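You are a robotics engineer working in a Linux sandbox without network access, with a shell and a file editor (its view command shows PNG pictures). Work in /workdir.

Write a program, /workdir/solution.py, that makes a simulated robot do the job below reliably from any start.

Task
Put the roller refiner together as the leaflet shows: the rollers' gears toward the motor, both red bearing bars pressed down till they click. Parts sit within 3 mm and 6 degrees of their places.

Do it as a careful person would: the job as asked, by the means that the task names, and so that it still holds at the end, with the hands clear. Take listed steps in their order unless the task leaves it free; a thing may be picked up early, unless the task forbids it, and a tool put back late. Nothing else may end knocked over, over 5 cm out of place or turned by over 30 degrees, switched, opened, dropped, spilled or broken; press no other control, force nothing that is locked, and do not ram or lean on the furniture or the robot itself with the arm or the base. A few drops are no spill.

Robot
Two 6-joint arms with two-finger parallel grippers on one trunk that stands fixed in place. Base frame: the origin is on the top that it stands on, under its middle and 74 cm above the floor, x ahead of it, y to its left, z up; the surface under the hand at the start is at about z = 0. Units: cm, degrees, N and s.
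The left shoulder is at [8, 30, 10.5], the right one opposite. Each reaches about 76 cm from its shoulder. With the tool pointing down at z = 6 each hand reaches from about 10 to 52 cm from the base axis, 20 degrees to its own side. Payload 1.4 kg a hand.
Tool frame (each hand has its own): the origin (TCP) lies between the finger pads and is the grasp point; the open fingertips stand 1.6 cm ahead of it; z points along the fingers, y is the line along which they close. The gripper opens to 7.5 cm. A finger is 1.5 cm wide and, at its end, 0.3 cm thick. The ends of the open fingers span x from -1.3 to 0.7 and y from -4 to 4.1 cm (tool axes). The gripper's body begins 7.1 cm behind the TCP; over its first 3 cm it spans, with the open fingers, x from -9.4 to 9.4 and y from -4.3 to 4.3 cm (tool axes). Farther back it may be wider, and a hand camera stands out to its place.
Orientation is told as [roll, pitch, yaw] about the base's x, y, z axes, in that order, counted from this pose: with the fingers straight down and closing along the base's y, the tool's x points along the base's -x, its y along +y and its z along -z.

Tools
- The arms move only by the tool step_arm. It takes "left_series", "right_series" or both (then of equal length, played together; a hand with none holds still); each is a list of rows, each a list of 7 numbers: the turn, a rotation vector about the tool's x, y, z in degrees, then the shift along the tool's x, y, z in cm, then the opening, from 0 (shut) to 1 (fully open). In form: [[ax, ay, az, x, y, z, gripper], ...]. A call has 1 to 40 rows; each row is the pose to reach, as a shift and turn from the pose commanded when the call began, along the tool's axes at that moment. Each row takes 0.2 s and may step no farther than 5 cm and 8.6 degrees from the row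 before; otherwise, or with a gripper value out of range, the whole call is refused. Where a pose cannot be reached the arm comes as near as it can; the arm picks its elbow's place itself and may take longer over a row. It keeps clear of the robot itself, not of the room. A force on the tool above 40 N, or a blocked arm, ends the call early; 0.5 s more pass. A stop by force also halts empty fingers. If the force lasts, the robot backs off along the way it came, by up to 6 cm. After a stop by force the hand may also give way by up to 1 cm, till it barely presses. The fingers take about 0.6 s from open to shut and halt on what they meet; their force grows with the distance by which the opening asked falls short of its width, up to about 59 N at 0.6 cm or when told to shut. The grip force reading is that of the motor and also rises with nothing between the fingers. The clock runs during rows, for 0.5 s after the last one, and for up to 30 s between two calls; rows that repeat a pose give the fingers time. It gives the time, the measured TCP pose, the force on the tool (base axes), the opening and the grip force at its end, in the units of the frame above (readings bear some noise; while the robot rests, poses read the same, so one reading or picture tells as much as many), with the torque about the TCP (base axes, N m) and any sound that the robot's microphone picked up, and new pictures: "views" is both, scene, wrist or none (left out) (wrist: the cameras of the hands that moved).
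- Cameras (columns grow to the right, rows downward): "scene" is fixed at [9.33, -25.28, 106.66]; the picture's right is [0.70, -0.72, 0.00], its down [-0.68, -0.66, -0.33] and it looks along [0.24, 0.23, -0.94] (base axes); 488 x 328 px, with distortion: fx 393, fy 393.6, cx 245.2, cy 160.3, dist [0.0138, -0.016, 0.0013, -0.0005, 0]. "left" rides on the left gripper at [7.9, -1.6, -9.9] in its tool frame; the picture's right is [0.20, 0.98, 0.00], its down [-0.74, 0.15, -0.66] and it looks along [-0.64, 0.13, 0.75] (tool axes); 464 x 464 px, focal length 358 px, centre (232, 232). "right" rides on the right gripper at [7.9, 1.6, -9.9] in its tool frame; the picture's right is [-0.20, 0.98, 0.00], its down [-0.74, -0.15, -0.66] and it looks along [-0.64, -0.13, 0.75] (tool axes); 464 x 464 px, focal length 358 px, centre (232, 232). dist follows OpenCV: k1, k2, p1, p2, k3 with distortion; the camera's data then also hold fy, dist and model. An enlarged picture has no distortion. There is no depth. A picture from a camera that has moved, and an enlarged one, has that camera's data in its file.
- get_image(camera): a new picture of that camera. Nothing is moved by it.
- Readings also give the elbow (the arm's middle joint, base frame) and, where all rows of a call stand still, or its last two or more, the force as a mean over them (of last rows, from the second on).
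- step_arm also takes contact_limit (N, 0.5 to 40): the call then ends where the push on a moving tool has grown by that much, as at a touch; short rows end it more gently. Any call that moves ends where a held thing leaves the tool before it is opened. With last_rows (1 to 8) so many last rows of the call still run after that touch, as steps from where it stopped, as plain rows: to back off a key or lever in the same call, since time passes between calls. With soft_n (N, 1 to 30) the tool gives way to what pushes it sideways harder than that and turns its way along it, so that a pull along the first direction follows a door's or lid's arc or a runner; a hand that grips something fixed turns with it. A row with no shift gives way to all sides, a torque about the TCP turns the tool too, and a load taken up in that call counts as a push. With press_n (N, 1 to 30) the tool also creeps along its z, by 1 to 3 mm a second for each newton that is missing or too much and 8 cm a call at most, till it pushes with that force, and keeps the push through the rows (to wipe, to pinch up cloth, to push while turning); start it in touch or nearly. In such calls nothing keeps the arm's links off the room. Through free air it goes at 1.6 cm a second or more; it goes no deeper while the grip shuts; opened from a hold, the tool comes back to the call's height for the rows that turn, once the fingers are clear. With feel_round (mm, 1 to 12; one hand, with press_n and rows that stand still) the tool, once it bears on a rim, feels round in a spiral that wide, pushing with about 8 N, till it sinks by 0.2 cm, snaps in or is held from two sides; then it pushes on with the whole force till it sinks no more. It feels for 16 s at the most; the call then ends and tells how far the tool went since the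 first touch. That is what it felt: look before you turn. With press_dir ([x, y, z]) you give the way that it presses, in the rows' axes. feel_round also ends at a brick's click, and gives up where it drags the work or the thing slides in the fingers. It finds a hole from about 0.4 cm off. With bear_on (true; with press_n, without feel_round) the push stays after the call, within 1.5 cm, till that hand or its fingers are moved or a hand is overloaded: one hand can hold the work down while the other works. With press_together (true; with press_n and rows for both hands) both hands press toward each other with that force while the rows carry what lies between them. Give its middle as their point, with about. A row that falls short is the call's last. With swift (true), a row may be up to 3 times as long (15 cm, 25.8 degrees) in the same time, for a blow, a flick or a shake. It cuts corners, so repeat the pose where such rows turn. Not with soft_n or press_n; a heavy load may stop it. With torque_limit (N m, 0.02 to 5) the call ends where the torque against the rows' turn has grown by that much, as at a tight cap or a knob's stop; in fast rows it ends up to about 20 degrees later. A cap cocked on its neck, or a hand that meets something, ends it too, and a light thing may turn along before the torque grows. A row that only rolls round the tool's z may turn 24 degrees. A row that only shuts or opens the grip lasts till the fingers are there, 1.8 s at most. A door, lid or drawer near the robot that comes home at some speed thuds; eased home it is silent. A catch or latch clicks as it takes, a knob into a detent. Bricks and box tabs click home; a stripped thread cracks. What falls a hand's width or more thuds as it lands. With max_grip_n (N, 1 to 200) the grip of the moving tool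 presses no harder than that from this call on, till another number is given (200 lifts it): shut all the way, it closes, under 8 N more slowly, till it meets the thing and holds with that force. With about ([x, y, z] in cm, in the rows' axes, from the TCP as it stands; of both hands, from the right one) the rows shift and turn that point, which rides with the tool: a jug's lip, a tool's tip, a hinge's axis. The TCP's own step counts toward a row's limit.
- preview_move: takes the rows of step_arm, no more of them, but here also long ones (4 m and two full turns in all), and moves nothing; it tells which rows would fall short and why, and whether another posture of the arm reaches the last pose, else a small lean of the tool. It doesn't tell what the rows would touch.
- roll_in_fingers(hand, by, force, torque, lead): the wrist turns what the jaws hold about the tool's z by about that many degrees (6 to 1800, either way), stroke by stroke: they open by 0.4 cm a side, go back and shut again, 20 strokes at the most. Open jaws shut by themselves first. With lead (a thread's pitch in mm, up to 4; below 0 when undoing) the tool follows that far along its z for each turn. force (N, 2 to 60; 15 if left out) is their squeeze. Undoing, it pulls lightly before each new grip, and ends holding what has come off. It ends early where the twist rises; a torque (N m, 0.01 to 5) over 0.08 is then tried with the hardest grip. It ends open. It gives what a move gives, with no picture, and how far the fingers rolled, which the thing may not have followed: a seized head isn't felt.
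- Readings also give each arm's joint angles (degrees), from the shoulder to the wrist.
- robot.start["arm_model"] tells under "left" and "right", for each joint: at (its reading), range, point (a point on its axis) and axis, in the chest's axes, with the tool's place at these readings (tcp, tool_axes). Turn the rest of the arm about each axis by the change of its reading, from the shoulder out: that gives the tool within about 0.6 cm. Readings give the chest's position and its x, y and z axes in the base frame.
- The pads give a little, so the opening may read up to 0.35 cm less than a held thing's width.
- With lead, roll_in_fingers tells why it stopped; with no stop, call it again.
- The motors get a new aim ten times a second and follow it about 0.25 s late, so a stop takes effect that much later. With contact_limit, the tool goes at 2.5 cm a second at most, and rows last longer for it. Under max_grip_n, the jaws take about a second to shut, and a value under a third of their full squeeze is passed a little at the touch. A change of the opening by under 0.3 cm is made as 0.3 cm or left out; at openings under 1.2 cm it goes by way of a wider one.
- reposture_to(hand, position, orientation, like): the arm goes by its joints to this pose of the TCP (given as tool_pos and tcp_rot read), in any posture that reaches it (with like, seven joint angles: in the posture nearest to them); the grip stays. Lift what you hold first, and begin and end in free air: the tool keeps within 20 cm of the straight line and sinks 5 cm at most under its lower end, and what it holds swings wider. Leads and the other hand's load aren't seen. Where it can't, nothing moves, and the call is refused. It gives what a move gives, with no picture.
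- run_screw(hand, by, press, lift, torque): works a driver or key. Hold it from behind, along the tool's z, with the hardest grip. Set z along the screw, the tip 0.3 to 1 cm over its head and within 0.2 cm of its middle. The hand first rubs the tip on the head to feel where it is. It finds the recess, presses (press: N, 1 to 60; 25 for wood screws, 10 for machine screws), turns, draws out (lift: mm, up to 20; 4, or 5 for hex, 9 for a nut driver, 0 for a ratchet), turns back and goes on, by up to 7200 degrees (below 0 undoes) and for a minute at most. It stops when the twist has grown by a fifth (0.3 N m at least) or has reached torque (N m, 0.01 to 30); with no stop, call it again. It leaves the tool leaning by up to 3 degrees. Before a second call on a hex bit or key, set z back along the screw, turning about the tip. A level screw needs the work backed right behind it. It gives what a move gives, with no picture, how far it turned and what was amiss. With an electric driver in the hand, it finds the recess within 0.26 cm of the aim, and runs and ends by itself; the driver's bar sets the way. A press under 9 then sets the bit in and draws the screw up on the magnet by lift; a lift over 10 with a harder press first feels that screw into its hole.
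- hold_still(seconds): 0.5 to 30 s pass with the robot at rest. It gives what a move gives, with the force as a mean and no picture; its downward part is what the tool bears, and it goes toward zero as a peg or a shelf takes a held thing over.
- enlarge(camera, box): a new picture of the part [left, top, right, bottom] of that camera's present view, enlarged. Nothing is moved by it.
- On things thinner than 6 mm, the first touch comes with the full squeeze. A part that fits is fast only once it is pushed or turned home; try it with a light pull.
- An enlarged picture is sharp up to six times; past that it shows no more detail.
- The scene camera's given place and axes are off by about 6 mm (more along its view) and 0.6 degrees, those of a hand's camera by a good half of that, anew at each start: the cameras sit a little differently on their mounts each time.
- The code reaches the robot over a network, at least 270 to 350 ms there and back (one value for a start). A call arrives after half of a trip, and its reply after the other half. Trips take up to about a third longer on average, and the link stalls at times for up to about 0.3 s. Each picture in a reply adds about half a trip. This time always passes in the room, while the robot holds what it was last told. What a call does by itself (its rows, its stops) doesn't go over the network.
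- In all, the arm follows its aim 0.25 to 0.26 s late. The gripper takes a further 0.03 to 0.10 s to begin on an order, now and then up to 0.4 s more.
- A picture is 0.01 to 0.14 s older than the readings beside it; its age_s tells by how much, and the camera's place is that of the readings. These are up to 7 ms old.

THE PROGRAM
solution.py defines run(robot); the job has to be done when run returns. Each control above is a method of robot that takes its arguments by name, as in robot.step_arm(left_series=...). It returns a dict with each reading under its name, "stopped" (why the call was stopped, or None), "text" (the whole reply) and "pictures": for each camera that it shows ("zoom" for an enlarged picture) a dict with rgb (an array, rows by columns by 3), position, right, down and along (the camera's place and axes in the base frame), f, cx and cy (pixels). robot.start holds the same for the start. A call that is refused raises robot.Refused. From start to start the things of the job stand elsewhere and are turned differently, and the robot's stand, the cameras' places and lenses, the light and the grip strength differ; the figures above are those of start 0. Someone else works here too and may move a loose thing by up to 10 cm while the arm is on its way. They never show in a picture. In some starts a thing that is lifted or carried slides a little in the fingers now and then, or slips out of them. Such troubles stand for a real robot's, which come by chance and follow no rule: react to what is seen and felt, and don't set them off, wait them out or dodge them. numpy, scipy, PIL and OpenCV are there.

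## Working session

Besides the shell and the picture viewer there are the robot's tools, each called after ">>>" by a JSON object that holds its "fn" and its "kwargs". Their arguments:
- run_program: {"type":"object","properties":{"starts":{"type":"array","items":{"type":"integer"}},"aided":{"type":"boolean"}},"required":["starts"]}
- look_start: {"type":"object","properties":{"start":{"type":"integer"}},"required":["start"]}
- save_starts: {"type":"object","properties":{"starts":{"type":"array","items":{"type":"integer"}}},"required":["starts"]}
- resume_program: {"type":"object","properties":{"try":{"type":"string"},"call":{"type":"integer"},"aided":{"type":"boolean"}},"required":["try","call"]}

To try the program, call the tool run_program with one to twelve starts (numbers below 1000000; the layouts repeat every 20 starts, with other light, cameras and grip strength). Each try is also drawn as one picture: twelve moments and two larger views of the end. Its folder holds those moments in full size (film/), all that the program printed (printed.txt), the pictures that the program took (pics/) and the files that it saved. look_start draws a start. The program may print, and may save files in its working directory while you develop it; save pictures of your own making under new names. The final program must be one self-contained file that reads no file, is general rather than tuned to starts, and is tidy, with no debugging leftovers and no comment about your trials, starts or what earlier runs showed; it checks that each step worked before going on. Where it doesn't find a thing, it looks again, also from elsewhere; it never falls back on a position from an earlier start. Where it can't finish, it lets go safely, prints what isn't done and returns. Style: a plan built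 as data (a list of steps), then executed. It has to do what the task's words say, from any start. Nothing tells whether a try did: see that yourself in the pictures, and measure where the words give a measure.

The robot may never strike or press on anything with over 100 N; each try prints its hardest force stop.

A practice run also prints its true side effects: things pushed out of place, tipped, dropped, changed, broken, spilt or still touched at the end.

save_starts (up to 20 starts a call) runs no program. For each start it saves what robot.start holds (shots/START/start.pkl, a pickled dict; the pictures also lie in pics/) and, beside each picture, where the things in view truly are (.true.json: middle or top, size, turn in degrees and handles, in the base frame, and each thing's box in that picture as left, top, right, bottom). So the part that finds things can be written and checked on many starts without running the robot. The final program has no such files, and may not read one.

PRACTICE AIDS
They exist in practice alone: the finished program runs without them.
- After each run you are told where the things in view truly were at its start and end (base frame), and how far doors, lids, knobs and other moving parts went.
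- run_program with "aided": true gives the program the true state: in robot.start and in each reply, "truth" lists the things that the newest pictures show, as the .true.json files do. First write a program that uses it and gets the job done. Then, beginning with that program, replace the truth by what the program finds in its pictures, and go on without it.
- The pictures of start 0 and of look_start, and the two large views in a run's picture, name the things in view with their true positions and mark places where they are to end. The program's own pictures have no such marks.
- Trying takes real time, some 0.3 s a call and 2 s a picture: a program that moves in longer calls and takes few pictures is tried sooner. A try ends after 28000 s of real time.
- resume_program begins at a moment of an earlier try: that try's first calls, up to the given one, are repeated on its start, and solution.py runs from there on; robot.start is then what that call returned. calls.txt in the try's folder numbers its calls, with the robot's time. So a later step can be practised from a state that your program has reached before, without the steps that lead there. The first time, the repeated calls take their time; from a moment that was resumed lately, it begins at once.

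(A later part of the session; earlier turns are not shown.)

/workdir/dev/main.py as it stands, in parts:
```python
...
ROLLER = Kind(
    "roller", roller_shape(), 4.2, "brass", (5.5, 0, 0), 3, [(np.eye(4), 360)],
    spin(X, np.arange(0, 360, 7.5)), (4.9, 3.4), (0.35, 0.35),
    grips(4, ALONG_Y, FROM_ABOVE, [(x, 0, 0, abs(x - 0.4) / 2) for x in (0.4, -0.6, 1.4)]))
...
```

>>> {"fn": "run_program", "kwargs": {"starts": [180,181,187,189,190,194,196,197,198,199], "aided": true}}

```text
start 180: the program ran to its end; ended at 1403 s after 615 calls; force stops 0; side effects: none; picture: runs/027_start180/film.png
truly, at the start (base frame, cm): drip pan middle [30.3, 23.0, 1.7], turned -90.0 degrees; refiner roller middle [42.6, 16.0, 4.0], turned -90.0 degrees; refiner roller middle [42.6, 23.0, 4.0], turned -90.0 degrees; refiner roller middle [42.6, 30.0, 4.0], turned -90.0 degrees; feed hopper middle [45.2, -21.7, 3.0], turned -66.0 degrees; take-off chute middle [49.5, -39.2, 1.7], turned 82.0 degrees; bearing bar middle [36.3, -25.3, 1.5], turned -99.0 degrees; bearing bar middle [15.2, -9.2, 0.6], turned -123.0 degrees; roller refiner middle [38.1, -2.1, 6.2], turned -90.0 degrees; roller kit board middle [37.5, -2.5, 2.2], turned -90.0 degrees; refiner leaflet middle [65.5, 1.2, 13.3], turned -93.0 degrees
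truly, at the end (base frame, cm): drip pan middle [35.0, -1.6, 3.1], turned -90.0 degrees; refiner roller middle [35.2, -1.4, 6.5], turned -90.0 degrees; refiner roller middle [35.2, 2.6, 6.5], turned -90.0 degrees; refiner roller middle [35.2, -5.6, 6.5], turned -90.0 degrees; feed hopper middle [35.0, 0.6, 10.8], turned -90.0 degrees; take-off chute middle [35.0, -10.9, 6.2], turned -90.0 degrees; bearing bar middle [30.6, -1.5, 8.6], turned 90.0 degrees; bearing bar middle [39.4, -1.5, 8.6], turned 90.0 degrees
Step: look over the table
Step: set the pan between the walls
Step: lay a roller into the slots on the chute's side
Step: lay a roller into the middle slots
Step: lay a roller into the last slots
Step: set a bar on the motor's wall
  setback: the bar isn't where it was
  setback: the bar isn't where it was
  setback: the bar needs a new grip
Step: press that bar till it clicks
Step: set a bar on the front wall
  setback: the bar needs a new grip
Step: press that bar till it clicks
Step: set the hopper on the tall pins
Step: set the chute on the low pins
Step: take the hands away
The refiner is put together.
calls 616 pics 173 real 1352 cpu 168

start 181: the program ran to its end; ended at 1217 s after 511 calls; force stops 0; side effects: none; picture: runs/027_start181/film.png
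truly, at the start (base frame, cm): drip pan middle [21.1, 12.7, 1.4], turned -92.0 degrees; refiner roller middle [42.6, 6.0, 4.0], turned -90.0 degrees; refiner roller middle [42.6, 13.0, 4.0], turned -90.0 degrees; refiner roller middle [42.6, 20.0, 4.0], turned -90.0 degrees; feed hopper middle [54.4, -29.5, 2.2], turned 0.0 degrees; take-off chute middle [45.3, -50.6, 1.6], turned -37.0 degrees; bearing bar middle [32.5, -36.5, 2.4], turned -90.0 degrees; bearing bar middle [21.5, -43.1, 1.2], turned -126.0 degrees; roller refiner middle [38.1, -12.1, 6.2], turned -90.0 degrees; roller kit board middle [37.5, -12.5, 2.2], turned -90.0 degrees
truly, at the end (base frame, cm): drip pan middle [34.8, -11.6, 3.1], turned -91.0 degrees; refiner roller middle [35.3, -15.5, 6.5], turned -90.0 degrees; refiner roller middle [35.2, -7.5, 6.5], turned -90.0 degrees; refiner roller middle [35.1, -11.4, 6.5], turned -90.0 degrees; feed hopper middle [35.0, -9.5, 10.8], turned 90.0 degrees; take-off chute middle [35.0, -20.9, 6.2], turned -90.0 degrees; bearing bar middle [39.4, -11.5, 8.6], turned 90.0 degrees; bearing bar middle [30.6, -11.5, 8.6], turned 90.0 degrees; roller refiner middle [38.1, -12.1, 6.2], turned -90.0 degrees; roller kit board middle [37.5, -12.5, 2.2], turned -90.0 degrees
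Step: look over the table
Step: set the pan between the walls
Step: lay a roller into the slots on the chute's side
Step: lay a roller into the middle slots
Step: lay a roller into the last slots
Step: set a bar on the motor's wall
Step: press that bar till it clicks
Step: set a bar on the front wall
Step: press that bar till it clicks
Step: set the hopper on the tall pins
Step: set the chute on the low pins
Step: take the hands away
The refiner is put together.
calls 512 pics 161 real 1228 cpu 175

start 187: the program ran to its end; ended at 1135 s after 505 calls; force stops 0; side effects: none; picture: runs/027_start187/film.png
truly, at the start (base frame, cm): drip pan middle [19.5, 17.5, 1.4], turned -30.0 degrees; refiner roller middle [42.6, 16.0, 4.0], turned -90.0 degrees; refiner roller middle [42.6, 23.0, 4.0], turned -90.0 degrees; refiner roller middle [42.6, 30.0, 4.0], turned -90.0 degrees; feed hopper middle [39.8, -20.9, 3.0], turned -14.0 degrees; take-off chute middle [49.3, -40.9, 1.6], turned -25.0 degrees; bearing bar middle [32.5, -26.5, 2.4], turned -90.0 degrees; bearing bar middle [29.4, -37.1, 1.5], turned -17.0 degrees; roller refiner middle [38.1, -2.1, 6.2], turned -90.0 degrees; roller kit board middle [37.5, -2.5, 2.2], turned -90.0 degrees; refiner leaflet middle [65.3, -0.9, 13.3], turned -89.0 degrees
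truly, at the end (base frame, cm): drip pan middle [35.1, -1.4, 3.1], turned 90.0 degrees; refiner roller middle [35.1, -5.6, 6.5], turned -90.0 degrees; refiner roller middle [35.1, -1.6, 6.5], turned -90.0 degrees; refiner roller middle [35.0, 2.6, 6.5], turned -90.0 degrees; feed hopper middle [35.0, 0.5, 10.8], turned -90.0 degrees; take-off chute middle [35.0, -10.9, 6.2], turned -90.0 degrees; bearing bar middle [39.4, -1.5, 8.6], turned -90.0 degrees; bearing bar middle [30.6, -1.5, 8.6], turned 90.0 degrees
Step: look over the table
Step: set the pan between the walls
Step: lay a roller into the slots on the chute's side
Step: lay a roller into the middle slots
Step: lay a roller into the last slots
Step: set a bar on the motor's wall
  setback: the bar needs a new grip
  setback: the bar needs a new grip
Step: press that bar till it clicks
Step: set a bar on the front wall
Step: press that bar till it clicks
Step: set the hopper on the tall pins
Step: set the chute on the low pins
Step: take the hands away
The refiner is put together.
calls 506 pics 154 real 1189 cpu 167

start 189: the program ran to its end; ended at 1319 s after 562 calls; force stops 0; side effects: none; picture: runs/027_start189/film.png
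truly, at the start (base frame, cm): drip pan middle [27.5, 19.7, 1.7], turned -99.0 degrees; refiner roller middle [42.6, 16.0, 4.0], turned -90.0 degrees; refiner roller middle [42.6, 23.0, 4.0], turned -90.0 degrees; refiner roller middle [42.6, 30.0, 4.0], turned -90.0 degrees; feed hopper middle [40.6, -19.4, 3.0], turned 57.0 degrees; take-off chute middle [50.5, -39.0, 1.7], turned 93.0 degrees; bearing bar middle [32.5, -26.5, 2.4], turned -90.0 degrees; bearing bar middle [20.9, -10.5, 1.2], turned -153.0 degrees; roller refiner middle [38.1, -2.1, 6.2], turned -90.0 degrees; roller kit board middle [37.5, -2.5, 2.2], turned -90.0 degrees; refiner leaflet middle [65.6, -7.7, 13.3], turned -85.0 degrees
truly, at the end (base frame, cm): drip pan middle [35.0, -1.4, 3.1], turned -90.0 degrees; refiner roller middle [35.3, -1.4, 6.5], turned -90.0 degrees; refiner roller middle [35.2, -5.5, 6.5], turned -90.0 degrees; refiner roller middle [35.2, 2.6, 6.5], turned -90.0 degrees; feed hopper middle [35.0, 0.6, 10.8], turned 90.0 degrees; take-off chute middle [35.0, -10.9, 6.2], turned -90.0 degrees; bearing bar middle [39.4, -1.5, 8.6], turned -90.0 degrees; bearing bar middle [30.6, -1.5, 8.6], turned -90.0 degrees
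Step: look over the table
Step: set the pan between the walls
  setback: the left arm was stopped: stopped in row 8 (left hand): the held thing left the tool; the commanded pose is now the measured one
  setback: the right arm was stopped: stopped in row 6 (right hand): the held thing left the tool; the commanded pose is now the measured one
  setback: the right arm was stopped: stopped in row 6 (right hand): the held thing left the tool; the commanded pose is now the measured one
Step: lay a roller into the slots on the chute's side
Step: lay a roller into the middle slots
Step: lay a roller into the last slots
Step: set a bar on the motor's wall
Step: press that bar till it clicks
Step: set a bar on the front wall
Step: press that bar till it clicks
Step: set the hopper on the tall pins
Step: set the chute on the low pins
Step: take the hands away
The refiner is put together.
calls 563 pics 178 real 1306 cpu 201

start 190: the program ran to its end; ended at 1263 s after 543 calls; force stops 0; side effects: none; picture: runs/027_start190/film.png
truly, at the start (base frame, cm): drip pan middle [19.2, 14.6, 1.3], turned -103.0 degrees; refiner roller middle [42.6, 16.0, 4.0], turned -90.0 degrees; refiner roller middle [42.6, 23.0, 4.0], turned -90.0 degrees; refiner roller middle [42.6, 30.0, 4.0], turned -90.0 degrees; feed hopper middle [38.9, -17.8, 3.0], turned 96.0 degrees; take-off chute middle [42.3, -39.4, 1.7], turned -117.0 degrees; bearing bar middle [41.2, -28.3, 1.5], turned 2.0 degrees; bearing bar middle [17.4, -17.0, 0.6], turned -41.0 degrees; roller refiner middle [38.1, -2.1, 6.2], turned -90.0 degrees; roller kit board middle [37.5, -2.5, 2.2], turned -90.0 degrees; refiner leaflet middle [65.3, -5.2, 13.3], turned -92.0 degrees
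truly, at the end (base frame, cm): drip pan middle [35.0, -1.5, 3.1], turned -90.0 degrees; refiner roller middle [35.3, -1.6, 6.5], turned -90.0 degrees; refiner roller middle [35.2, -5.7, 6.5], turned -90.0 degrees; refiner roller middle [35.3, 2.6, 6.5], turned -90.0 degrees; feed hopper middle [35.0, 0.5, 10.8], turned 90.0 degrees; take-off chute middle [35.0, -10.9, 6.2], turned -90.0 degrees; bearing bar middle [30.6, -1.5, 8.6], turned 90.0 degrees; bearing bar middle [39.4, -1.5, 8.6], turned 90.0 degrees
Step: look over the table
Step: set the pan between the walls
  setback: the pan isn't where it was
Step: lay a roller into the slots on the chute's side
Step: lay a roller into the middle slots
Step: lay a roller into the last slots
Step: set a bar on the motor's wall
  setback: the right arm was stopped: stopped in row 11 (right hand): the held thing left the tool; the commanded pose is now the measured one
Step: press that bar till it clicks
Step: set a bar on the front wall
Step: press that bar till it clicks
Step: set the hopper on the tall pins
Step: set the chute on the low pins
Step: take the hands away
The refiner is put together.
calls 544 pics 166 real 1244 cpu 176

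start 194: the program ran to its end; ended at 1242 s after 526 calls; force stops 0; side effects: none; picture: runs/027_start194/film.png
truly, at the start (base frame, cm): drip pan middle [15.2, -0.7, 0.8], turned -71.0 degrees; refiner roller middle [42.6, -4.0, 4.0], turned -90.0 degrees; refiner roller middle [42.6, 3.0, 4.0], turned -90.0 degrees; refiner roller middle [42.6, 10.0, 4.0], turned -90.0 degrees; feed hopper middle [43.0, -40.0, 3.0], turned -113.0 degrees; take-off chute middle [45.9, -61.0, 1.6], turned -33.0 degrees; bearing bar middle [32.5, -46.5, 2.4], turned -90.0 degrees; bearing bar middle [14.4, -43.9, 0.6], turned 112.0 degrees; roller kit board middle [37.5, -22.5, 2.2], turned -90.0 degrees; roller refiner middle [38.1, -22.1, 6.2], turned -90.0 degrees
truly, at the end (base frame, cm): drip pan middle [35.0, -21.5, 3.1], turned -89.0 degrees; refiner roller middle [35.2, -25.6, 6.5], turned -90.0 degrees; refiner roller middle [35.1, -17.4, 6.5], turned -90.0 degrees; refiner roller middle [35.2, -21.6, 6.5], turned -90.0 degrees; feed hopper middle [35.0, -19.4, 10.8], turned -90.0 degrees; take-off chute middle [35.0, -30.9, 6.2], turned -90.0 degrees; bearing bar middle [39.4, -21.5, 8.6], turned 90.0 degrees; bearing bar middle [30.6, -21.5, 8.6], turned 90.0 degrees; roller refiner middle [38.1, -22.1, 6.2], turned -90.0 degrees; roller kit board middle [37.5, -22.5, 2.2], turned -90.0 degrees
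Step: look over the table
Step: set the pan between the walls
Step: lay a roller into the slots on the chute's side
Step: lay a roller into the middle slots
Step: lay a roller into the last slots
Step: set a bar on the motor's wall
Step: press that bar till it clicks
Step: set a bar on the front wall
  setback: the bar needs a new grip
Step: press that bar till it clicks
Step: set the hopper on the tall pins
Step: set the chute on the low pins
Step: take the hands away
The refiner is put together.
calls 527 pics 153 real 1264 cpu 163

start 196: the program ran to its end; ended at 1205 s after 495 calls; force stops 0; side effects: none; picture: runs/027_start196/film.png
truly, at the start (base frame, cm): drip pan middle [16.6, 7.3, 0.8], turned -66.0 degrees; refiner roller middle [42.6, 6.0, 4.0], turned -90.0 degrees; refiner roller middle [42.6, 13.0, 4.0], turned -90.0 degrees; refiner roller middle [42.6, 20.0, 4.0], turned -90.0 degrees; feed hopper middle [48.6, -31.9, 3.0], turned 144.0 degrees; take-off chute middle [45.8, -49.9, 1.7], turned 103.0 degrees; bearing bar middle [32.5, -36.5, 2.4], turned -90.0 degrees; bearing bar middle [18.8, -21.5, 1.1], turned -172.0 degrees; roller refiner middle [38.1, -12.1, 6.2], turned -90.0 degrees; roller kit board middle [37.5, -12.5, 2.2], turned -90.0 degrees; refiner leaflet middle [65.1, -0.5, 13.3], turned -85.0 degrees
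truly, at the end (base frame, cm): drip pan middle [35.1, -11.5, 3.1], turned -90.0 degrees; refiner roller middle [35.1, -15.6, 6.5], turned -90.0 degrees; refiner roller middle [35.1, -11.6, 6.5], turned -90.0 degrees; refiner roller middle [35.3, -7.5, 6.5], turned -90.0 degrees; feed hopper middle [35.0, -9.4, 10.8], turned 90.0 degrees; take-off chute middle [35.0, -21.0, 6.2], turned -90.0 degrees; bearing bar middle [39.4, -11.5, 8.6], turned 90.0 degrees; bearing bar middle [30.6, -11.5, 8.6], turned 90.0 degrees; roller refiner middle [38.1, -12.1, 6.2], turned -90.0 degrees; roller kit board middle [37.5, -12.5, 2.2], turned -90.0 degrees
Step: look over the table
Step: set the pan between the walls
Step: lay a roller into the slots on the chute's side
Step: lay a roller into the middle slots
Step: lay a roller into the last slots
Step: set a bar on the motor's wall
  setback: the bar has slid in the fingers
Step: press that bar till it clicks
Step: set a bar on the front wall
  setback: there is no way to grip the bar
Step: press that bar till it clicks
Step: set the hopper on the tall pins
Step: set the chute on the low pins
Step: take the hands away
The refiner is put together.
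calls 496 pics 152 real 1249 cpu 199

start 197: the program ran to its end; ended at 1286 s after 540 calls; force stops 0; side effects: none; picture: runs/027_start197/film.png
truly, at the start (base frame, cm): drip pan middle [24.9, 20.6, 1.7], turned -58.0 degrees; refiner roller middle [42.6, 16.0, 4.0], turned -90.0 degrees; refiner roller middle [42.6, 23.0, 4.0], turned -90.0 degrees; refiner roller middle [42.6, 30.0, 4.0], turned -90.0 degrees; feed hopper middle [43.4, -24.2, 3.0], turned -173.0 degrees; take-off chute middle [50.4, -40.5, 1.7], turned -43.0 degrees; bearing bar middle [35.7, -22.2, 1.5], turned -78.0 degrees; bearing bar middle [18.9, -8.7, 1.0], turned 133.0 degrees; roller refiner middle [38.1, -2.1, 6.2], turned -90.0 degrees; roller kit board middle [37.5, -2.5, 2.2], turned -90.0 degrees; refiner leaflet middle [67.1, 1.4, 13.3], turned -95.0 degrees
truly, at the end (base frame, cm): drip pan middle [34.9, -1.5, 3.1], turned -90.0 degrees; refiner roller middle [35.2, -1.6, 6.5], turned -90.0 degrees; refiner roller middle [35.3, -5.6, 6.5], turned -90.0 degrees; refiner roller middle [35.3, 2.6, 6.5], turned -90.0 degrees; feed hopper middle [35.0, 0.5, 10.8], turned -90.0 degrees; take-off chute middle [35.0, -11.0, 6.2], turned -90.0 degrees; bearing bar middle [30.6, -1.5, 8.6], turned 90.0 degrees; bearing bar middle [39.4, -1.5, 8.6], turned 90.0 degrees
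Step: look over the table
Step: set the pan between the walls
Step: lay a roller into the slots on the chute's side
Step: lay a roller into the middle slots
Step: lay a roller into the last slots
Step: set a bar on the motor's wall
Step: press that bar till it clicks
Step: set a bar on the front wall
Step: press that bar till it clicks
Step: set the hopper on the tall pins
Step: set the chute on the low pins
  setback: the chute needs a new grip
Step: take the hands away
The refiner is put together.
calls 541 pics 157 real 1286 cpu 196

start 198: the program ran to its end; ended at 1189 s after 526 calls; force stops 0; side effects: none; picture: runs/027_start198/film.png
truly, at the start (base frame, cm): drip pan middle [22.3, 27.7, 1.7], turned -113.0 degrees; refiner roller middle [37.6, 21.0, 4.0], turned -90.0 degrees; refiner roller middle [37.6, 28.0, 4.0], turned -90.0 degrees; refiner roller middle [37.6, 35.0, 4.0], turned -90.0 degrees; feed hopper middle [40.5, -17.4, 3.0], turned 82.0 degrees; take-off chute middle [40.6, -32.4, 1.8], turned -110.0 degrees; bearing bar middle [27.5, -21.5, 2.4], turned -90.0 degrees; bearing bar middle [7.9, -12.7, 0.6], turned 123.0 degrees; roller refiner middle [33.1, 2.9, 6.2], turned -90.0 degrees; roller kit board middle [32.5, 2.5, 2.2], turned -90.0 degrees; refiner leaflet middle [59.2, -0.5, 13.3], turned -87.0 degrees
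truly, at the end (base frame, cm): drip pan middle [29.9, 3.5, 3.1], turned -90.0 degrees; refiner roller middle [30.3, -0.7, 6.5], turned -90.0 degrees; refiner roller middle [30.2, 3.6, 6.5], turned -90.0 degrees; refiner roller middle [30.3, 7.5, 6.5], turned -90.0 degrees; feed hopper middle [30.0, 5.6, 10.8], turned 90.0 degrees; take-off chute middle [30.0, -5.9, 6.2], turned -90.0 degrees; bearing bar middle [34.4, 3.5, 8.6], turned -90.0 degrees; bearing bar middle [25.6, 3.5, 8.6], turned 90.0 degrees
Step: look over the table
Step: set the pan between the walls
Step: lay a roller into the slots on the chute's side
Step: lay a roller into the middle slots
Step: lay a roller into the last slots
Step: set a bar on the motor's wall
Step: press that bar till it clicks
Step: set a bar on the front wall
  setback: the fingers didn't close on the bar as they should
  setback: the bar isn't where it was
Step: press that bar till it clicks
Step: set the hopper on the tall pins
Step: set the chute on the low pins
Step: take the hands away
The refiner is put together.
calls 527 pics 156 real 1202 cpu 159

start 199: the program ran to its end; ended at 1265 s after 534 calls; force stops 0; side effects: none; picture: runs/027_start199/film.png
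truly, at the start (base frame, cm): drip pan middle [20.5, 9.6, 1.5], turned -35.0 degrees; refiner roller middle [42.6, 13.0, 4.0], turned -90.0 degrees; refiner roller middle [42.6, 20.0, 4.0], turned -90.0 degrees; feed hopper middle [39.2, -32.5, 3.0], turned -164.0 degrees; take-off chute middle [51.2, -47.1, 1.7], turned -33.0 degrees; bearing bar middle [32.5, -36.5, 2.4], turned -90.0 degrees; bearing bar middle [18.8, -19.8, 0.6], turned -83.0 degrees; roller refiner middle [38.1, -12.1, 6.2], turned -90.0 degrees; roller kit board middle [37.5, -12.5, 2.2], turned -90.0 degrees; refiner leaflet middle [67.6, -16.8, 13.3], turned -84.0 degrees
truly, at the end (base frame, cm): drip pan middle [35.2, -11.4, 3.1], turned -90.0 degrees; refiner roller middle [35.1, -15.5, 6.5], turned -90.0 degrees; refiner roller middle [35.2, -7.3, 6.5], turned -90.0 degrees; refiner roller middle [35.2, -11.6, 6.5], turned -90.0 degrees; feed hopper middle [35.0, -9.4, 10.8], turned -90.0 degrees; take-off chute middle [35.1, -20.9, 6.2], turned -90.0 degrees; bearing bar middle [39.4, -11.5, 8.6], turned 90.0 degrees; bearing bar middle [30.6, -11.5, 8.6], turned 90.0 degrees; roller refiner middle [38.1, -12.1, 6.2], turned -90.0 degrees; roller kit board middle [37.5, -12.5, 2.2], turned -90.0 degrees
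Step: look over the table
Step: set the pan between the walls
Step: lay a roller into the slots on the chute's side
Step: lay a roller into the middle slots
Step: lay a roller into the last slots
Step: set a bar on the motor's wall
Step: press that bar till it clicks
Step: set a bar on the front wall
Step: press that bar till it clicks
Step: set the hopper on the tall pins
Step: set the chute on the low pins
Step: take the hands away
The refiner is put together.
calls 535 pics 159 real 1273 cpu 166
```

```bash
cd /workdir && cp -r dev/src dev/src_ctx9a; ./py -c "
import main as m;print(m.ROLLER.shape.middle,m.ROLLER.shape.half)"; ./tr 027_start190 "lay a roller into the slots" 170 | grep -v "sight REF" | awk '1;/last slots/{exit}' | grep -v "fit#" | head -90; sed -n '/def roller_shape/,/^def /p' dev/src/20_models.py
```

```text
[0.065 0.    0.   ] [5.795      2.06680944 2.06680944]
[153] ## Step: lay a roller into the slots on the chute's side
[153] plan_pick 0.5 left g1 open 6.4 part [42.8 16.16 3.85] 0.2s
[153] plan_pick 0.5 left g1 open 6.4 part [42.83 23.29 3.88] 0.2s
[153] plan_pick 0.5 left g1 open 6.4 part [42.92 30.43 3.68] 0.2s
[154] travel right to [25.78 -43.89 27.09] qerr [0.08 0.41 -0.01 0. 0.15 0.06] 0.0s
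[155] travel left to [40.33 24.25 11.86] qerr [0.12 0.57 -0.18 0.11 0.27 -0.25] 0.0s
[158] l settle2 4.55 to [41.82 23.47 7.38] err [-0.19 0.03 -0.13] 0.48deg F [-1. -0. 1.] sag [0.03 -0.03 -0.16 -0.2 0.13 0.11]
[162] l settle3 0.24 to [41.82 23.47 7.39] err [-0.05 -0.05 -0.1] 0.34deg F [-1. 1. -2.] sag [-0.08 -0.22 0.12 -0.06 0.08 0.01]
[163] l approach1 2.52 to [42.72 23.15 4.98] err [-0.04 -0.03 0.13] 0.14deg F [0. 1. 2.]
[164] set_jaws left 0.00 -> 3.89 0.0s
[165] at [7.51 24.51 3.08] yaw -0.3 up [0.3 -7.2] true [7.6 24.5 3.1] yaw 0 tilt 90 inhand [0.27 -0.01 0.93]
[166] l approach1 5.70 to [42.65 23.15 10.62] err [-0.12 -0.07 0.03] 0.10deg F [-3. 2. -8.]
[167] at [7.39 24.43 8.82] yaw -0.3 up [0.3 -7.3] true [7.5 24.5 8.7] yaw 0 tilt 90 inhand [0.27 -0.01 0.94]
[168] travel left to [35.24 -5.47 15.53] qerr [0.15 -1.44 1.6 -0.91 0.66 0.27] 0.1s
[170] l settle2 0.44 to [35.24 -5.47 15.53] err [-0.16 0.03 -0.07] 0.42deg F [-5. 4. -8.] sag [-0.03 -0.21 0.02 -0.25 -0.12 -0.07]
[171] travel right to [34.68 -16.92 16.6] qerr [-0.22 -0.83 0.81 -0.32 0.81 0.39] 0.0s
[171] watch 1 camera [-7.24 -25.35 19.18] own [-10.95 -4.95 21.01] 2.1s
[173] at [-0.15 -4.11 13.53] yaw -0.2 up [-0.2 -7.4] true [-0.1 -4.1 13.5] yaw 0 tilt 90
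[173] at [-0.15 -4.11 13.53] yaw -0.2 up [-0.2 -7.4] true [-0.1 -4.1 13.5] yaw 0 tilt 90
[176] l settle3 0.25 to [35.28 -5.43 15.6] err [0.02 -0.06 -0.03] 0.26deg F [-1. 3. -6.] sag [0.09 -0.09 -0.13 -0.08 -0.02 -0.02]
[177] l approach1 1.03 to [35.28 -5.43 14.54] err [0.14 -0.05 -0.06] 0.10deg F [4. -5. 0.]
[178] l approach1 1.00 to [35.28 -5.43 13.49] err [0.07 -0.01 -0.05] 0.20deg F [4. -5. -2.]
[179] l approach1 1.01 to [35.28 -5.43 12.43] err [0.06 -0.08 -0.07] 0.20deg F [4. -4. -2.]
[181] at [0.08 -4.15 10.32] yaw -0.0 up [-0.3 -7.5] true [0.1 -4.1 10.3] yaw 0 tilt 90
[182] l approach1 0.57 to [35.32 -5.47 11.79] err [0.01 -0.11 -0.2] 0.19deg F [4. -5. -2.]
[183] l approach1 0.56 to [35.32 -5.47 11.04] err [0.04 -0.06 -0.08] 0.19deg F [4. -5. -2.]
[185] at [0.08 -4.17 8.89] yaw 0.0 up [-0.3 -7.4] true [0.1 -4.2 8.9] yaw 0 tilt 90
[186] l approach1 0.82 to [35.33 -5.45 10.14] err [0.04 -0.05 0.03] 0.26deg F [3. -3. -3.]
[187] l approach1 0.96 to [35.33 -5.45 9.21] err [-0.02 -0.04 0.02] 0.18deg F [2. -2. -3.]
[188] l approach1 0.95 to [35.33 -5.45 8.29] err [0.05 -0.04 -0.02] 0.14deg F [2. -3. -3.]
[189] l approach1 0.91 to [35.33 -5.45 7.36] err [0.07 -0.07 0.25] 0.33deg F [2. -2. -0.]
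[191] at [0.14 -4.15 5.64] yaw -0.1 up [0. -7.8] true [0.2 -4.1 5.6] yaw 0 tilt 90
[191] at [0.14 -4.15 5.64] yaw -0.1 up [0. -7.9] true [0.2 -4.1 5.6] yaw 0 tilt 90
[193] set_jaws left 6.40 -> 6.39 0.0s
[194] l approach1 6.34 to [33.25 -4.72 13.5] err [0.05 0.01 -0.34] 0.60deg F [1. 1. -2.]
[196] at [0.12 -4.15 5.64] yaw 0.0 up [-0.1 -7.5] true [0.2 -4.1 5.6] yaw 0 tilt 90
[196] sits roller True 0.7s
[196] ## Step: lay a roller into the middle slots
[196] plan_pick 4.2 left g11 open 6.4 part [42.8 16.16 3.85] 1.6s
[196] plan_pick 4.2 left g11 open 6.4 part [42.92 30.43 3.68] 1.3s
[197] travel right to [25.78 -43.89 27.09] qerr [-0.02 0.27 -0.47 0.6 -0.57 -0.33] 0.0s
[198] travel left to [39.28 16.93 11.85] qerr [-0.25 0.61 -0.39 0.23 -0.33 -0.28] 0.1s
[201] l settle2 4.67 to [40.97 16.46 7.31] err [-0.11 0.02 -0.18] 0.36deg F [-1. -0. -0.] sag [-0.01 -0.1 -0.19 0.02 -0.1 -0.15]
[205] l settle3 0.23 to [40.94 16.49 7.34] err [-0.01 0.01 -0.2] 0.25deg F [0. 0. -1.] sag [0.06 -0.06 -0.13 0.03 0.01 -0.08]
[206] l approach1 2.42 to [41.84 16.26 4.92] err [-0.01 -0.02 -0.01] 0.11deg F [-2. 1. 2.]
[207] set_jaws left 0.00 -> 3.91 0.0s
[208] at [7.61 17.69 3.06] yaw 0.0 up [0.3 -5.5] true [7.6 17.5 3.1] yaw 0 tilt 90 inhand [-0.57 -0. 1.25]
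[209] l approach1 5.72 to [41.86 16.28 10.61] err [-0.1 -0.06 -0.17] 0.19deg F [-0. 0. -7.]
[210] at [7.52 17.6 8.61] yaw -0.1 up [0.1 -5.5] true [7.5 17.6 8.5] yaw 0 tilt 90 inhand [-0.56 -0.01 1.24]
[211] travel left to [34.35 -0.81 15.25] qerr [0.31 0.31 -0.87 0.84 -0.21 0.25] 0.4s
[213] l settle2 0.35 to [34.35 -0.81 15.25] err [0.03 0.07 -0.19] 0.41deg F [-1. 0. -5.] sag [-0.05 -0.23 -0.19 -0.03 -0. -0.]
[214] travel right to [34.63 -9.36 17.98] qerr [-0.43 -0.67 -0.06 0.21 0.75 -0.46] 0.0s
[214] watch 1 camera [3.05 -11.39 28.37] own [-11.71 3.71 19.86] 1.9s
[216] at [0.07 0.18 13.28] yaw 0.3 up [-0.4 -40.4] true [0.1 0.2 13.3] yaw 1 tilt 89
[216] at [0.07 0.18 13.28] yaw 0.3 up [-0.4 -40.5] true [0.1 0.2 13.3] yaw 1 tilt 89
[218] l settle2 0.41 to [34.37 -0.92 15.43] err [0.01 0.01 0.09] 0.22deg F [2. 0. -3.] sag [-0.12 -0.13 -0.23 0.04 -0.14 0.11]
[219] l approach1 1.15 to [34.37 -0.92 14.38] err [-0.01 -0.07 0.21] 0.16deg F [2. 1. -2.]
[220] l approach1 1.27 to [34.37 -0.92 13.32] err [0.01 -0.08 0.21] 0.20deg F [0. 1. -2.]
[221] l approach1 1.27 to [34.37 -0.92 12.27] err [0.09 0.02 0.14] 0.17deg F [3. -1. -2.]
[223] at [0.1 0. 10.57] yaw 0.1 up [-0.2 -40.6] true [0.1 0. 10.6] yaw 0 tilt 90
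[224] l approach1 0.82 to [34.43 -0.9 11.59] err [0.01 -0. 0.18] 0.09deg F [-0. -0. -3.]
[225] l approach1 0.93 to [34.43 -0.9 10.84] err [-0.11 -0.02 0.2] 0.22deg F [0. 0. -4.]
[227] at [0.07 0.06 9.28] yaw -0.0 up [0.3 -40.6] true [0.1 0.1 9.3] yaw 0 tilt 90
[231] l settle4 0.28 to [34.32 -0.97 10.77] err [-0.02 -0.03 0.01] 0.13deg F [1. -0. -2.] sag [-0.11 -0.07 -0.27 -0.05 -0.21 0.1]
[232] l approach1 0.94 to [34.32 -0.97 9.84] err [0.07 -0.04 0.14] 0.25deg F [-1. 0. -1.]
[233] l approach1 1.07 to [34.32 -0.97 8.92] err [0.14 -0.03 0.16] 0.31deg F [0. 0. -2.]
[234] l approach1 1.09 to [34.32 -0.97 7.99] err [0.18 -0.05 0.07] 0.29deg F [-0. -0. -2.]
[235] l approach1 1.01 to [34.32 -0.97 7.07] err [0.18 0.02 0.28] 0.33deg F [0. 0. -0.]
[237] at [0.24 -0.07 5.62] yaw -0.1 up [0.3 -40.5] true [0.3 0. 5.6] yaw 0 tilt 90
[237] at [0.24 -0.07 5.62] yaw -0.1 up [0.3 -40.5] true [0.3 0. 5.6] yaw 0 tilt 90
[239] set_jaws left 6.40 -> 6.39 0.0s
[240] l approach1 7.57 to [31.88 4.02 12.31] err [0.13 -0.02 -0.] 0.36deg F [1. -2. 0.]
[242] at [0.23 -0.06 5.59] yaw -0.1 up [0.1 -40.5] true [0.3 -0.1 5.6] yaw 0 tilt 90
[242] sits roller True 0.8s
[242] ## Step: lay a roller into the last slots
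def roller_shape():
    """Along x, with the gear toward +x."""
    return Shape([(lathe(X, (0, 0), [(-3.8, 1.9), (-3.7, 2), (3.7, 2), (3.8, 1.9)], 40), "steel"),
                  (lathe(X, (0, 0), [(-5.73, 0.55), (5.07, 0.55)], 20), "steel"),
                  (lathe(X, (0, 0), [(5.07, 2.07), (5.86, 2.07)], 40), "brass")])


def bar_shape():
```

```bash
cd /workdir && for r in 180 187 189 196 198; do echo == $r; ./tr 027_start$r "" 150 | grep -E "##|plan_pick|hand_over|set_down|spot" ; done
```

```text
== 180
[65] ## Step: set the pan between the walls
[65] plan_pick 6.1 left g1 open 2.5 part [30.27 22.87 0.94] 0.6s
[143] ## Step: lay a roller into the slots on the chute's side
[143] plan_pick 0.4 left g1 open 6.4 part [42.74 15.83 3.72] 0.2s
[143] plan_pick 0.4 left g1 open 6.4 part [42.56 22.86 3.75] 0.2s
[143] plan_pick 0.4 left g1 open 6.4 part [42.55 29.79 3.77] 0.1s
[206] ## Step: lay a roller into the middle slots
[206] plan_pick 4.2 left g11 open 6.4 part [42.74 15.83 3.72] 1.9s
[206] plan_pick 4.2 left g11 open 6.4 part [42.56 22.86 3.75] 1.7s
[256] ## Step: lay a roller into the last slots
[256] plan_pick 2.2 left g12 open 6.4 part [42.56 22.86 3.75] 1.6s
[304] ## Step: set a bar on the motor's wall
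[304] plan_pick 15.7 right g62 open 2.5 part [36.02 -25.52 1.4] 2.7s
[304] plan_pick 14.3 right g62 open 3.5 part [15.09 -9.09 0.63] 3.4s
[321] ## setback: the bar isn't where it was
[331] ## setback: the bar isn't where it was
[356] hand_over right cost 4.9 2.5s
[362] set_down 1.4s
[362] ## setback: the bar needs a new grip
[366] plan_pick 16.0 right g62 open 2.5 part [36.02 -25.52 1.4] 2.2s
[366] plan_pick 4.2 left g1 open 3.6 part [17.82 0.96 1.8] 0.7s
[408] ## Step: press that bar till it clicks
[423] ## Step: set a bar on the front wall
[423] plan_pick 14.2 right g62 open 2.5 part [36.02 -25.52 1.4] 1.7s
[453] hand_over right cost 3.2 3.2s
[459] set_down 1.3s
[459] ## setback: the bar needs a new grip
[463] plan_pick 2.4 left g1 open 3.6 part [17.71 0.89 1.8] 0.5s
[509] ## Step: press that bar till it clicks
[521] ## Step: set the hopper on the tall pins
[521] plan_pick 1.1 right g6 open 7.5 part [45.53 -21.95 0.71] 0.3s
[562] ## Step: set the chute on the low pins
[562] plan_pick 3.3 right g102 open 2.6 part [49.26 -39.78 0.77] 0.7s
[613] ## Step: take the hands away
[615] ## The refiner is put together.
== 187
[66] ## Step: set the pan between the walls
[66] plan_pick 5.9 left g1 open 2.5 part [19.77 17.82 0.74] 0.8s
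[116] ## Step: lay a roller into the slots on the chute's side
[116] plan_pick 1.2 left g11 open 6.4 part [42.74 30.21 3.35] 0.4s
[116] plan_pick 1.2 left g11 open 6.4 part [42.59 23.11 3.77] 0.4s
[116] plan_pick 1.2 left g11 open 6.4 part [42.56 15.99 3.9] 0.8s
[160] ## Step: lay a roller into the middle slots
[160] plan_pick 4.2 left g11 open 6.4 part [42.74 30.21 3.35] 1.4s
[160] plan_pick 4.2 left g11 open 6.4 part [42.59 23.11 3.77] 1.6s
[206] ## Step: lay a roller into the last slots
[206] plan_pick 2.3 left g1 open 6.4 part [42.74 30.21 3.35] 0.9s
[255] ## Step: set a bar on the motor's wall
[255] plan_pick 16.0 right g57 open 2.5 part [29.52 -37.54 1.51] 1.9s
[255] plan_pick 2.8 right g1 open 3.6 part [32.76 -26.43 2.57] 0.4s
[274] set_down 1.5s
[274] ## setback: the bar needs a new grip
[278] plan_pick 16.0 right g57 open 2.5 part [29.52 -37.54 1.51] 1.4s
[278] plan_pick 2.7 right g1 open 3.6 part [16.11 0.9 1.8] 0.4s
[296] set_down 0.8s
[296] ## setback: the bar needs a new grip
[300] plan_pick 16.0 right g57 open 2.5 part [29.52 -37.54 1.51] 1.5s
[300] plan_pick 2.7 right g1 open 3.6 part [17.26 -0.62 1.8] 0.4s
[341] ## Step: press that bar till it clicks
[353] ## Step: set a bar on the front wall
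[353] plan_pick 13.5 right g57 open 2.5 part [29.52 -37.54 1.51] 1.4s
[382] hand_over right cost 3.6 6.1s
[408] ## Step: press that bar till it clicks
[420] ## Step: set the hopper on the tall pins
[420] plan_pick 0.6 right g1 open 7.5 part [40.19 -20.72 0.73] 0.4s
[458] ## Step: set the chute on the low pins
[458] plan_pick 3.7 right g101 open 2.6 part [49.7 -41. 0.38] 0.3s
[503] ## Step: take the hands away
[505] ## The refiner is put together.
== 189
[72] ## Step: set the pan between the walls
[72] plan_pick 5.8 left g1 open 2.5 part [27.61 19.73 0.81] 0.7s
[83] ## setback: the left arm was stopped: stopped in row 8 (left hand): the held thing left the tool; the commanded pose is now the measured one
[100] spot pan [27.56 20.2 0.65] 10.3s
[100] plan_pick 6.2 right g6 open 2.5 part [27.56 20.2 0.65] 0.6s
[112] ## setback: the right arm was stopped: stopped in row 6 (right hand): the held thing left the tool; the commanded pose is now the measured one
[129] spot pan [27.78 20.17 0.53] 9.1s
[129] plan_pick 6.8 right g6 open 1.3 part [27.78 20.17 0.53] 0.8s
[141] ## setback: the right arm was stopped: stopped in row 6 (right hand): the held thing left the tool; the commanded pose is now the measured one
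[161] spot pan [27.46 20.17 0.33] 11.9s
[161] plan_pick 7.8 right g6 open 1.3 part [27.46 20.17 0.33] 0.7s
[221] ## Step: lay a roller into the slots on the chute's side
[221] plan_pick 0.4 left g1 open 6.4 part [42.6 16.01 3.59] 0.3s
[221] plan_pick 0.4 left g1 open 6.4 part [42.74 30.02 3.31] 0.2s
[221] plan_pick 0.4 left g1 open 6.4 part [42.58 22.97 3.68] 0.2s
[266] ## Step: lay a roller into the middle slots
[266] plan_pick 4.1 left g11 open 6.4 part [42.6 16.01 3.59] 1.6s
[266] plan_pick 4.1 left g11 open 6.4 part [42.74 30.02 3.31] 1.7s
[310] ## Step: lay a roller into the last slots
[310] plan_pick 2.1 left g12 open 6.4 part [42.74 30.02 3.31] 1.5s
[353] ## Step: set a bar on the motor's wall
[353] plan_pick 14.5 left g56 open 3.5 part [20.97 -9.87 1.15] 4.1s
[353] plan_pick 2.6 right g1 open 3.6 part [32.58 -26.53 2.68] 0.5s
[394] ## Step: press that bar till it clicks
[410] ## Step: set a bar on the front wall
[410] plan_pick 14.3 left g56 open 3.5 part [20.97 -9.87 1.15] 3.2s
[441] hand_over left cost 3.3 2.8s
[465] ## Step: press that bar till it clicks
[476] ## Step: set the hopper on the tall pins
[476] plan_pick 0.5 right g1 open 7.5 part [40.92 -19.43 0.7] 0.3s
[512] ## Step: set the chute on the low pins
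[512] plan_pick 1.9 right g102 open 2.6 part [50.37 -39.39 0.83] 0.8s
[560] ## Step: take the hands away
[562] ## The refiner is put together.
== 196
[77] ## Step: set the pan between the walls
[77] plan_pick 5.9 right g6 open 2.5 part [16.62 7.34 -0.26] 0.9s
[122] ## Step: lay a roller into the slots on the chute's side
[122] plan_pick 2.1 left g11 open 6.4 part [42.88 13.41 3.74] 1.2s
[122] plan_pick 0.4 right g1 open 6.4 part [42.67 6.07 4.05] 0.2s
[122] plan_pick 2.1 left g11 open 6.4 part [42.59 20.48 3.69] 0.8s
[170] ## Step: lay a roller into the middle slots
[170] plan_pick 4.1 left g11 open 6.4 part [42.88 13.41 3.74] 1.9s
[170] plan_pick 4.1 left g11 open 6.4 part [42.59 20.48 3.69] 1.7s
[215] ## Step: lay a roller into the last slots
[215] plan_pick 2.2 left g1 open 6.4 part [42.59 20.48 3.69] 1.7s
[266] ## Step: set a bar on the motor's wall
[266] plan_pick none 2.2s
[266] plan_pick 3.0 right g8 open 3.6 part [32.35 -36.68 2.32] 1.0s
[285] ## setback: the bar has slid in the fingers
[312] ## Step: press that bar till it clicks
[324] ## Step: set a bar on the front wall
[324] plan_pick none 2.9s
[324] ## setback: there is no way to grip the bar
[337] spot bar [18.88 -20.98 1.07] 2.4s
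[337] plan_pick 17.9 right g357 open 3.5 part [18.88 -20.98 1.07] 2.6s
[368] hand_over right cost 4.2 3.1s
[398] ## Step: press that bar till it clicks
[410] ## Step: set the hopper on the tall pins
[410] plan_pick 0.4 right g6 open 7.5 part [48.82 -32.16 0.5] 0.3s
[448] ## Step: set the chute on the low pins
[448] plan_pick 4.0 right g106 open 2.6 part [45.69 -50.33 0.94] 0.9s
[493] ## Step: take the hands away
[495] ## The refiner is put together.
== 198
[69] ## Step: set the pan between the walls
[69] plan_pick 5.9 left g1 open 2.5 part [22.65 27.84 0.88] 0.6s
[133] ## Step: lay a roller into the slots on the chute's side
[133] plan_pick 0.4 left g1 open 6.4 part [37.73 28.34 3.78] 0.2s
[133] plan_pick 0.4 left g1 open 6.4 part [37.84 21.29 3.92] 0.2s
[133] plan_pick 0.4 left g1 open 6.4 part [37.67 35.4 3.64] 0.2s
[178] ## Step: lay a roller into the middle slots
[178] plan_pick 4.1 left g11 open 6.4 part [37.73 28.34 3.78] 2.0s
[178] plan_pick 4.1 left g11 open 6.4 part [37.67 35.4 3.64] 1.9s
[226] ## Step: lay a roller into the last slots
[226] plan_pick 1.8 left g12 open 6.4 part [37.67 35.4 3.64] 1.2s
[273] ## Step: set a bar on the motor's wall
[273] plan_pick 2.3 right g1 open 3.6 part [27.54 -21.43 2.78] 0.4s
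[273] plan_pick 14.6 left g61 open 1.9 part [8.47 -12.24 0.68] 3.7s
[318] ## Step: press that bar till it clicks
[330] ## Step: set a bar on the front wall
[330] plan_pick 14.5 left g61 open 1.9 part [8.47 -12.24 0.68] 2.7s
[358] ## setback: the fingers didn't close on the bar as they should
[368] ## setback: the bar isn't where it was
[392] hand_over left cost 3.6 2.8s
[416] ## Step: press that bar till it clicks
[428] ## Step: set the hopper on the tall pins
[428] plan_pick 1.7 right g1 open 7.5 part [40.66 -17.41 0.57] 0.3s
[467] ## Step: set the chute on the low pins
[467] plan_pick 2.0 right g51 open 2.6 part [40.74 -32.59 0.8] 1.3s
[524] ## Step: take the hands away
[526] ## The refiner is put together.
```

```bash
cd /workdir && ./tr 027_start189 "" 190 | grep -v "sight REF" | head -64
```

```text
[72] ## Step: set the pan between the walls
[72] plan_pick 5.8 left g1 open 2.5 part [27.61 19.73 0.81] 0.7s
[73] travel left to [26.9 28.19 10.46] qerr [0.16 0.26 -0.3 0.3 0.25 -0.16] 0.0s
[74] fit#48 part PAN s 0.35/0.19 w 8.0 moved [-0.22 0.13 -0.09] [-0.3 -3.8 -0.2]
[76] l settle2 4.95 to [27.71 28.24 5.62] err [-0.07 0.06 -0.05] 0.17deg F [1. -2. 2.] sag [-0.17 0.01 -0.08 -0.07 -0.09 -0.12]
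[77] fit#49 part PAN s 0.33/0.24 w 10.7 moved [0.14 0.02 -0.01] [-1.4 -0.8 -0.]
[79] l settle2 0.23 to [27.78 28.36 5.41] err [0.05 -0.07 0.06] 0.33deg F [-1. -1. 0.] sag [-0.04 0.1 -0.05 -0.01 -0.16 -0.19]
[80] l approach1 2.63 to [28.66 28.23 2.97] err [0.04 -0.06 -0.08] 0.60deg F [2. 1. 1.]
[81] set_jaws left 0.00 -> 0.23 0.0s
[82] fit#50 refit PAN s 0.41/0.31 w 10.1 moved [-0.13 0.12 -0.08] [0.2 1. -0.7]
[82] at [-7.96 21.27 0.56] yaw 79.7 up [-0. 0.8] true [-7.5 21.1 0.8] yaw -10 tilt 0 inhand [0.31 -8.36 1.35]
[83] l approach1 7.19 to [28.74 28.03 10.07] err [0.19 -0.13 -1.39] 1.03deg F [-0. 1. -3.]
[83] ## setback: the left arm was stopped: stopped in row 8 (left hand): the held thing left the tool; the commanded pose is now the measured one
[85] set_jaws left 1.50 -> 1.49 0.0s
[86] l approach1 1.43 to [28.74 28.03 10.07] err [-0.09 0.05 -0.3] 0.51deg F [-2. -1. -2.]
[90] travel left to [24.89 29.43 20.17] qerr [0.32 0.21 0.58 -0.47 0.51 -0.19] 0.0s
[92] travel left to [23.9 20.35 20.57] qerr [0.27 0.11 -0.37 0.29 0.38 -0.33] 0.0s
[94] travel left to [29.62 35.8 21.6] qerr [-0.16 -0.08 0.31 0.25 -0.15 0.17] 0.0s
[95] fit#51 recognise PAN s 0.16/0.05 w 3.4 moved [0.42 -1.18 -4.92] [-3.3 -0.3 -0.6]
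[95] fit#52 recognise PAN s 0.27/0.26 w 9.1 moved [-0.02 0.33 -0.15] [4.5 1.5 -2.9]
[95] fit#53 recognise PAN s 0.25/0.22 w 7.8 moved [0.03 0.63 0.29] [-5. 2.8 -4.9]
[95] fit#54 recognise PAN s 0.15/0.03 w 2.7 moved [0.32 0.82 -0.73] [8. 3.6 3.3]
[95] fit#55 recognise PAN s 0.09/0.00 w -0.0 moved [-0.55 0.95 -0.58] [6.5 0.9 -4.6]
[95] fit#56 recognise PAN s 0.09/0.06 w -0.0 moved [0.15 0.36 -0.13] [0.1 0.4 -2.6]
[95] fit#57 recognise PAN s 0.14/0.08 w 0.0 moved [1.24 0.41 0.4] [5.1 -3.9 153.5]
[95] fit#58 recognise PAN s 0.11/0.04 w 0.1 moved [0.1 -0.43 -0.38] [-0.8 -3.3 -1.3]
[95] fit#59 recognise PAN s 0.05/0.00 w -0.0 moved [-0.15 1.43 -1.39] [2.6 -1.2 -5.4]
[95] fit#60 recognise PAN s 0.14/0.06 w 0.5 moved [-1.62 -1.58 1.29] [1.9 -6.6 57.]
[95] fit#61 recognise PAN s 0.14/0.03 w 0.4 moved [-2.54 1.56 -5.99] [0.6 8.6 4.2]
[96] travel left to [30.14 27.54 12.4] qerr [0.23 -0.27 -0.36 -0.01 -0.44 0.23] 0.0s
[99] travel left to [27.55 31.34 11.71] qerr [-0.04 0.21 -0.24 -0.16 -0.65 0.39] 0.2s
[100] fit#62 recognise PAN s 0.22/0.18 w 7.5 moved [0.08 -0.13 -0.14] [0.1 -1.8 0.7]
[100] spot pan [27.56 20.2 0.65] 10.3s
[100] plan_pick 6.2 right g6 open 2.5 part [27.56 20.2 0.65] 0.6s
[101] travel left to [25.9 43.42 26.62] qerr [0.19 0.21 0.45 0.33 0.15 -0.55] 0.0s
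[102] travel right to [23.06 12.36 9.79] qerr [0.19 -0.78 -0.01 -0.06 -0.25 -0.1] 0.2s
[103] fit#63 part PAN s 0.32/0.22 w 7.4 moved [1.02 0.12 0.24] [0.4 -0.8 0.4]
[105] r settle2 5.83 to [25.84 12.16 5.37] err [0. -0.03 -0.06] 0.21deg F [2. 5. 1.] sag [0.03 -0.11 0.07 -0.13 0.03 -0.11]
[106] fit#64 part PAN s 0.34/0.23 w 11.2 moved [0.05 0.1 -0.01] [-0.4 0. -0.5]
[108] r settle2 0.22 to [25.82 12.31 5.43] err [0.02 -0.03 0.07] 0.09deg F [-1. -2. -0.] sag [0.04 -0.08 0.16 -0.26 -0.03 -0.06]
[109] r approach1 2.65 to [26.78 12.15 3.02] err [-0.05 0. 0.24] 0.49deg F [-1. 0. 3.]
[110] set_jaws right 0.00 -> 0.23 0.0s
[111] fit#65 refit PAN s 0.39/0.22 w 9.5 moved [-0.03 -0.14 -0.06] [-0. 0.5 0.]
[111] at [-6.87 21.93 0.8] yaw -99.3 up [-0.6 1.6] true [-7.4 21.8 0.8] yaw -9 tilt 0 inhand [0.21 8.3 1.72]
[112] r approach1 6.95 to [26.77 12.31 10.2] err [0.08 0.37 -3.56] 0.68deg F [0. 0. 1.]
[112] ## setback: the right arm was stopped: stopped in row 6 (right hand): the held thing left the tool; the commanded pose is now the measured one
[116] set_jaws right 1.50 -> 1.49 0.0s
[117] r approach1 3.59 to [26.77 12.31 10.2] err [0.03 -0.05 0.09] 0.37deg F [-2. -9. -3.]
[119] travel right to [25.21 -42.99 26.41] qerr [0.2 0.3 -0.64 0.64 0.32 0.39] 0.1s
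[120] travel left to [25.27 32.4 15.17] qerr [-0.44 -0.28 -0.56 -0.33 -0.63 0.03] 0.0s
[122] travel left to [20.39 18.7 21.05] qerr [0.59 0.38 0.46 0.23 0.83 0.61] 0.0s
[124] travel left to [22.04 25.83 17.43] qerr [0.13 0.12 -0.31 0.43 0.61 0.23] 0.0s
[125] fit#66 recognise PAN s 0.20/0.09 w 5.3 moved [0.32 -1.1 -1.69] [-2.2 -2. -2.5]
[125] fit#67 recognise PAN s 0.26/0.19 w 8.6 moved [0.1 0.21 0.19] [0.1 -1.1 1.1]
[125] fit#68 recognise PAN s 0.28/0.23 w 9.0 moved [0.37 -1.83 -1.2] [4.3 -2. -1.3]
[125] fit#69 recognise PAN s 0.27/0.20 w 8.9 moved [0.32 1.55 -0.36] [-6.5 -1.4 -4.3]
[125] fit#70 recognise PAN s 0.12/0.01 w 0.4 moved [0.09 -0.34 -0.39] [1.2 6.9 -3.1]
[125] fit#71 recognise PAN s 0.14/0.04 w 1.0 moved [-0.09 0.01 0.3] [-1.6 5. 1.8]
[125] fit#72 recognise PAN s 0.14/0.03 w 1.5 moved [0.28 -1.01 0.01] [0.2 -3.3 -1.]
[125] fit#73 recognise PAN s 0.12/0.00 w 0.1 moved [0.52 -1.89 -1.91] [-1.9 0.5 -6.1]
[125] fit#74 recognise PAN s 0.16/0.11 w 0.8 moved [1.6 1.56 2.75] [-3.7 -4.4 -57.4]
[125] fit#75 recognise PAN s 0.19/0.13 w 1.5 moved [-2.22 -4.76 -1.47] [-3.3 2.9 -8.6]
[125] fit#76 recognise PAN s 0.09/0.04 w -0.4 moved [3.39 -1.55 2.01] [-1.6 0.9 -73.9]
[126] travel left to [21.98 22.27 14.02] qerr [0.28 0.06 -0.5 0.48 -0.36 0.27] 0.0s
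```

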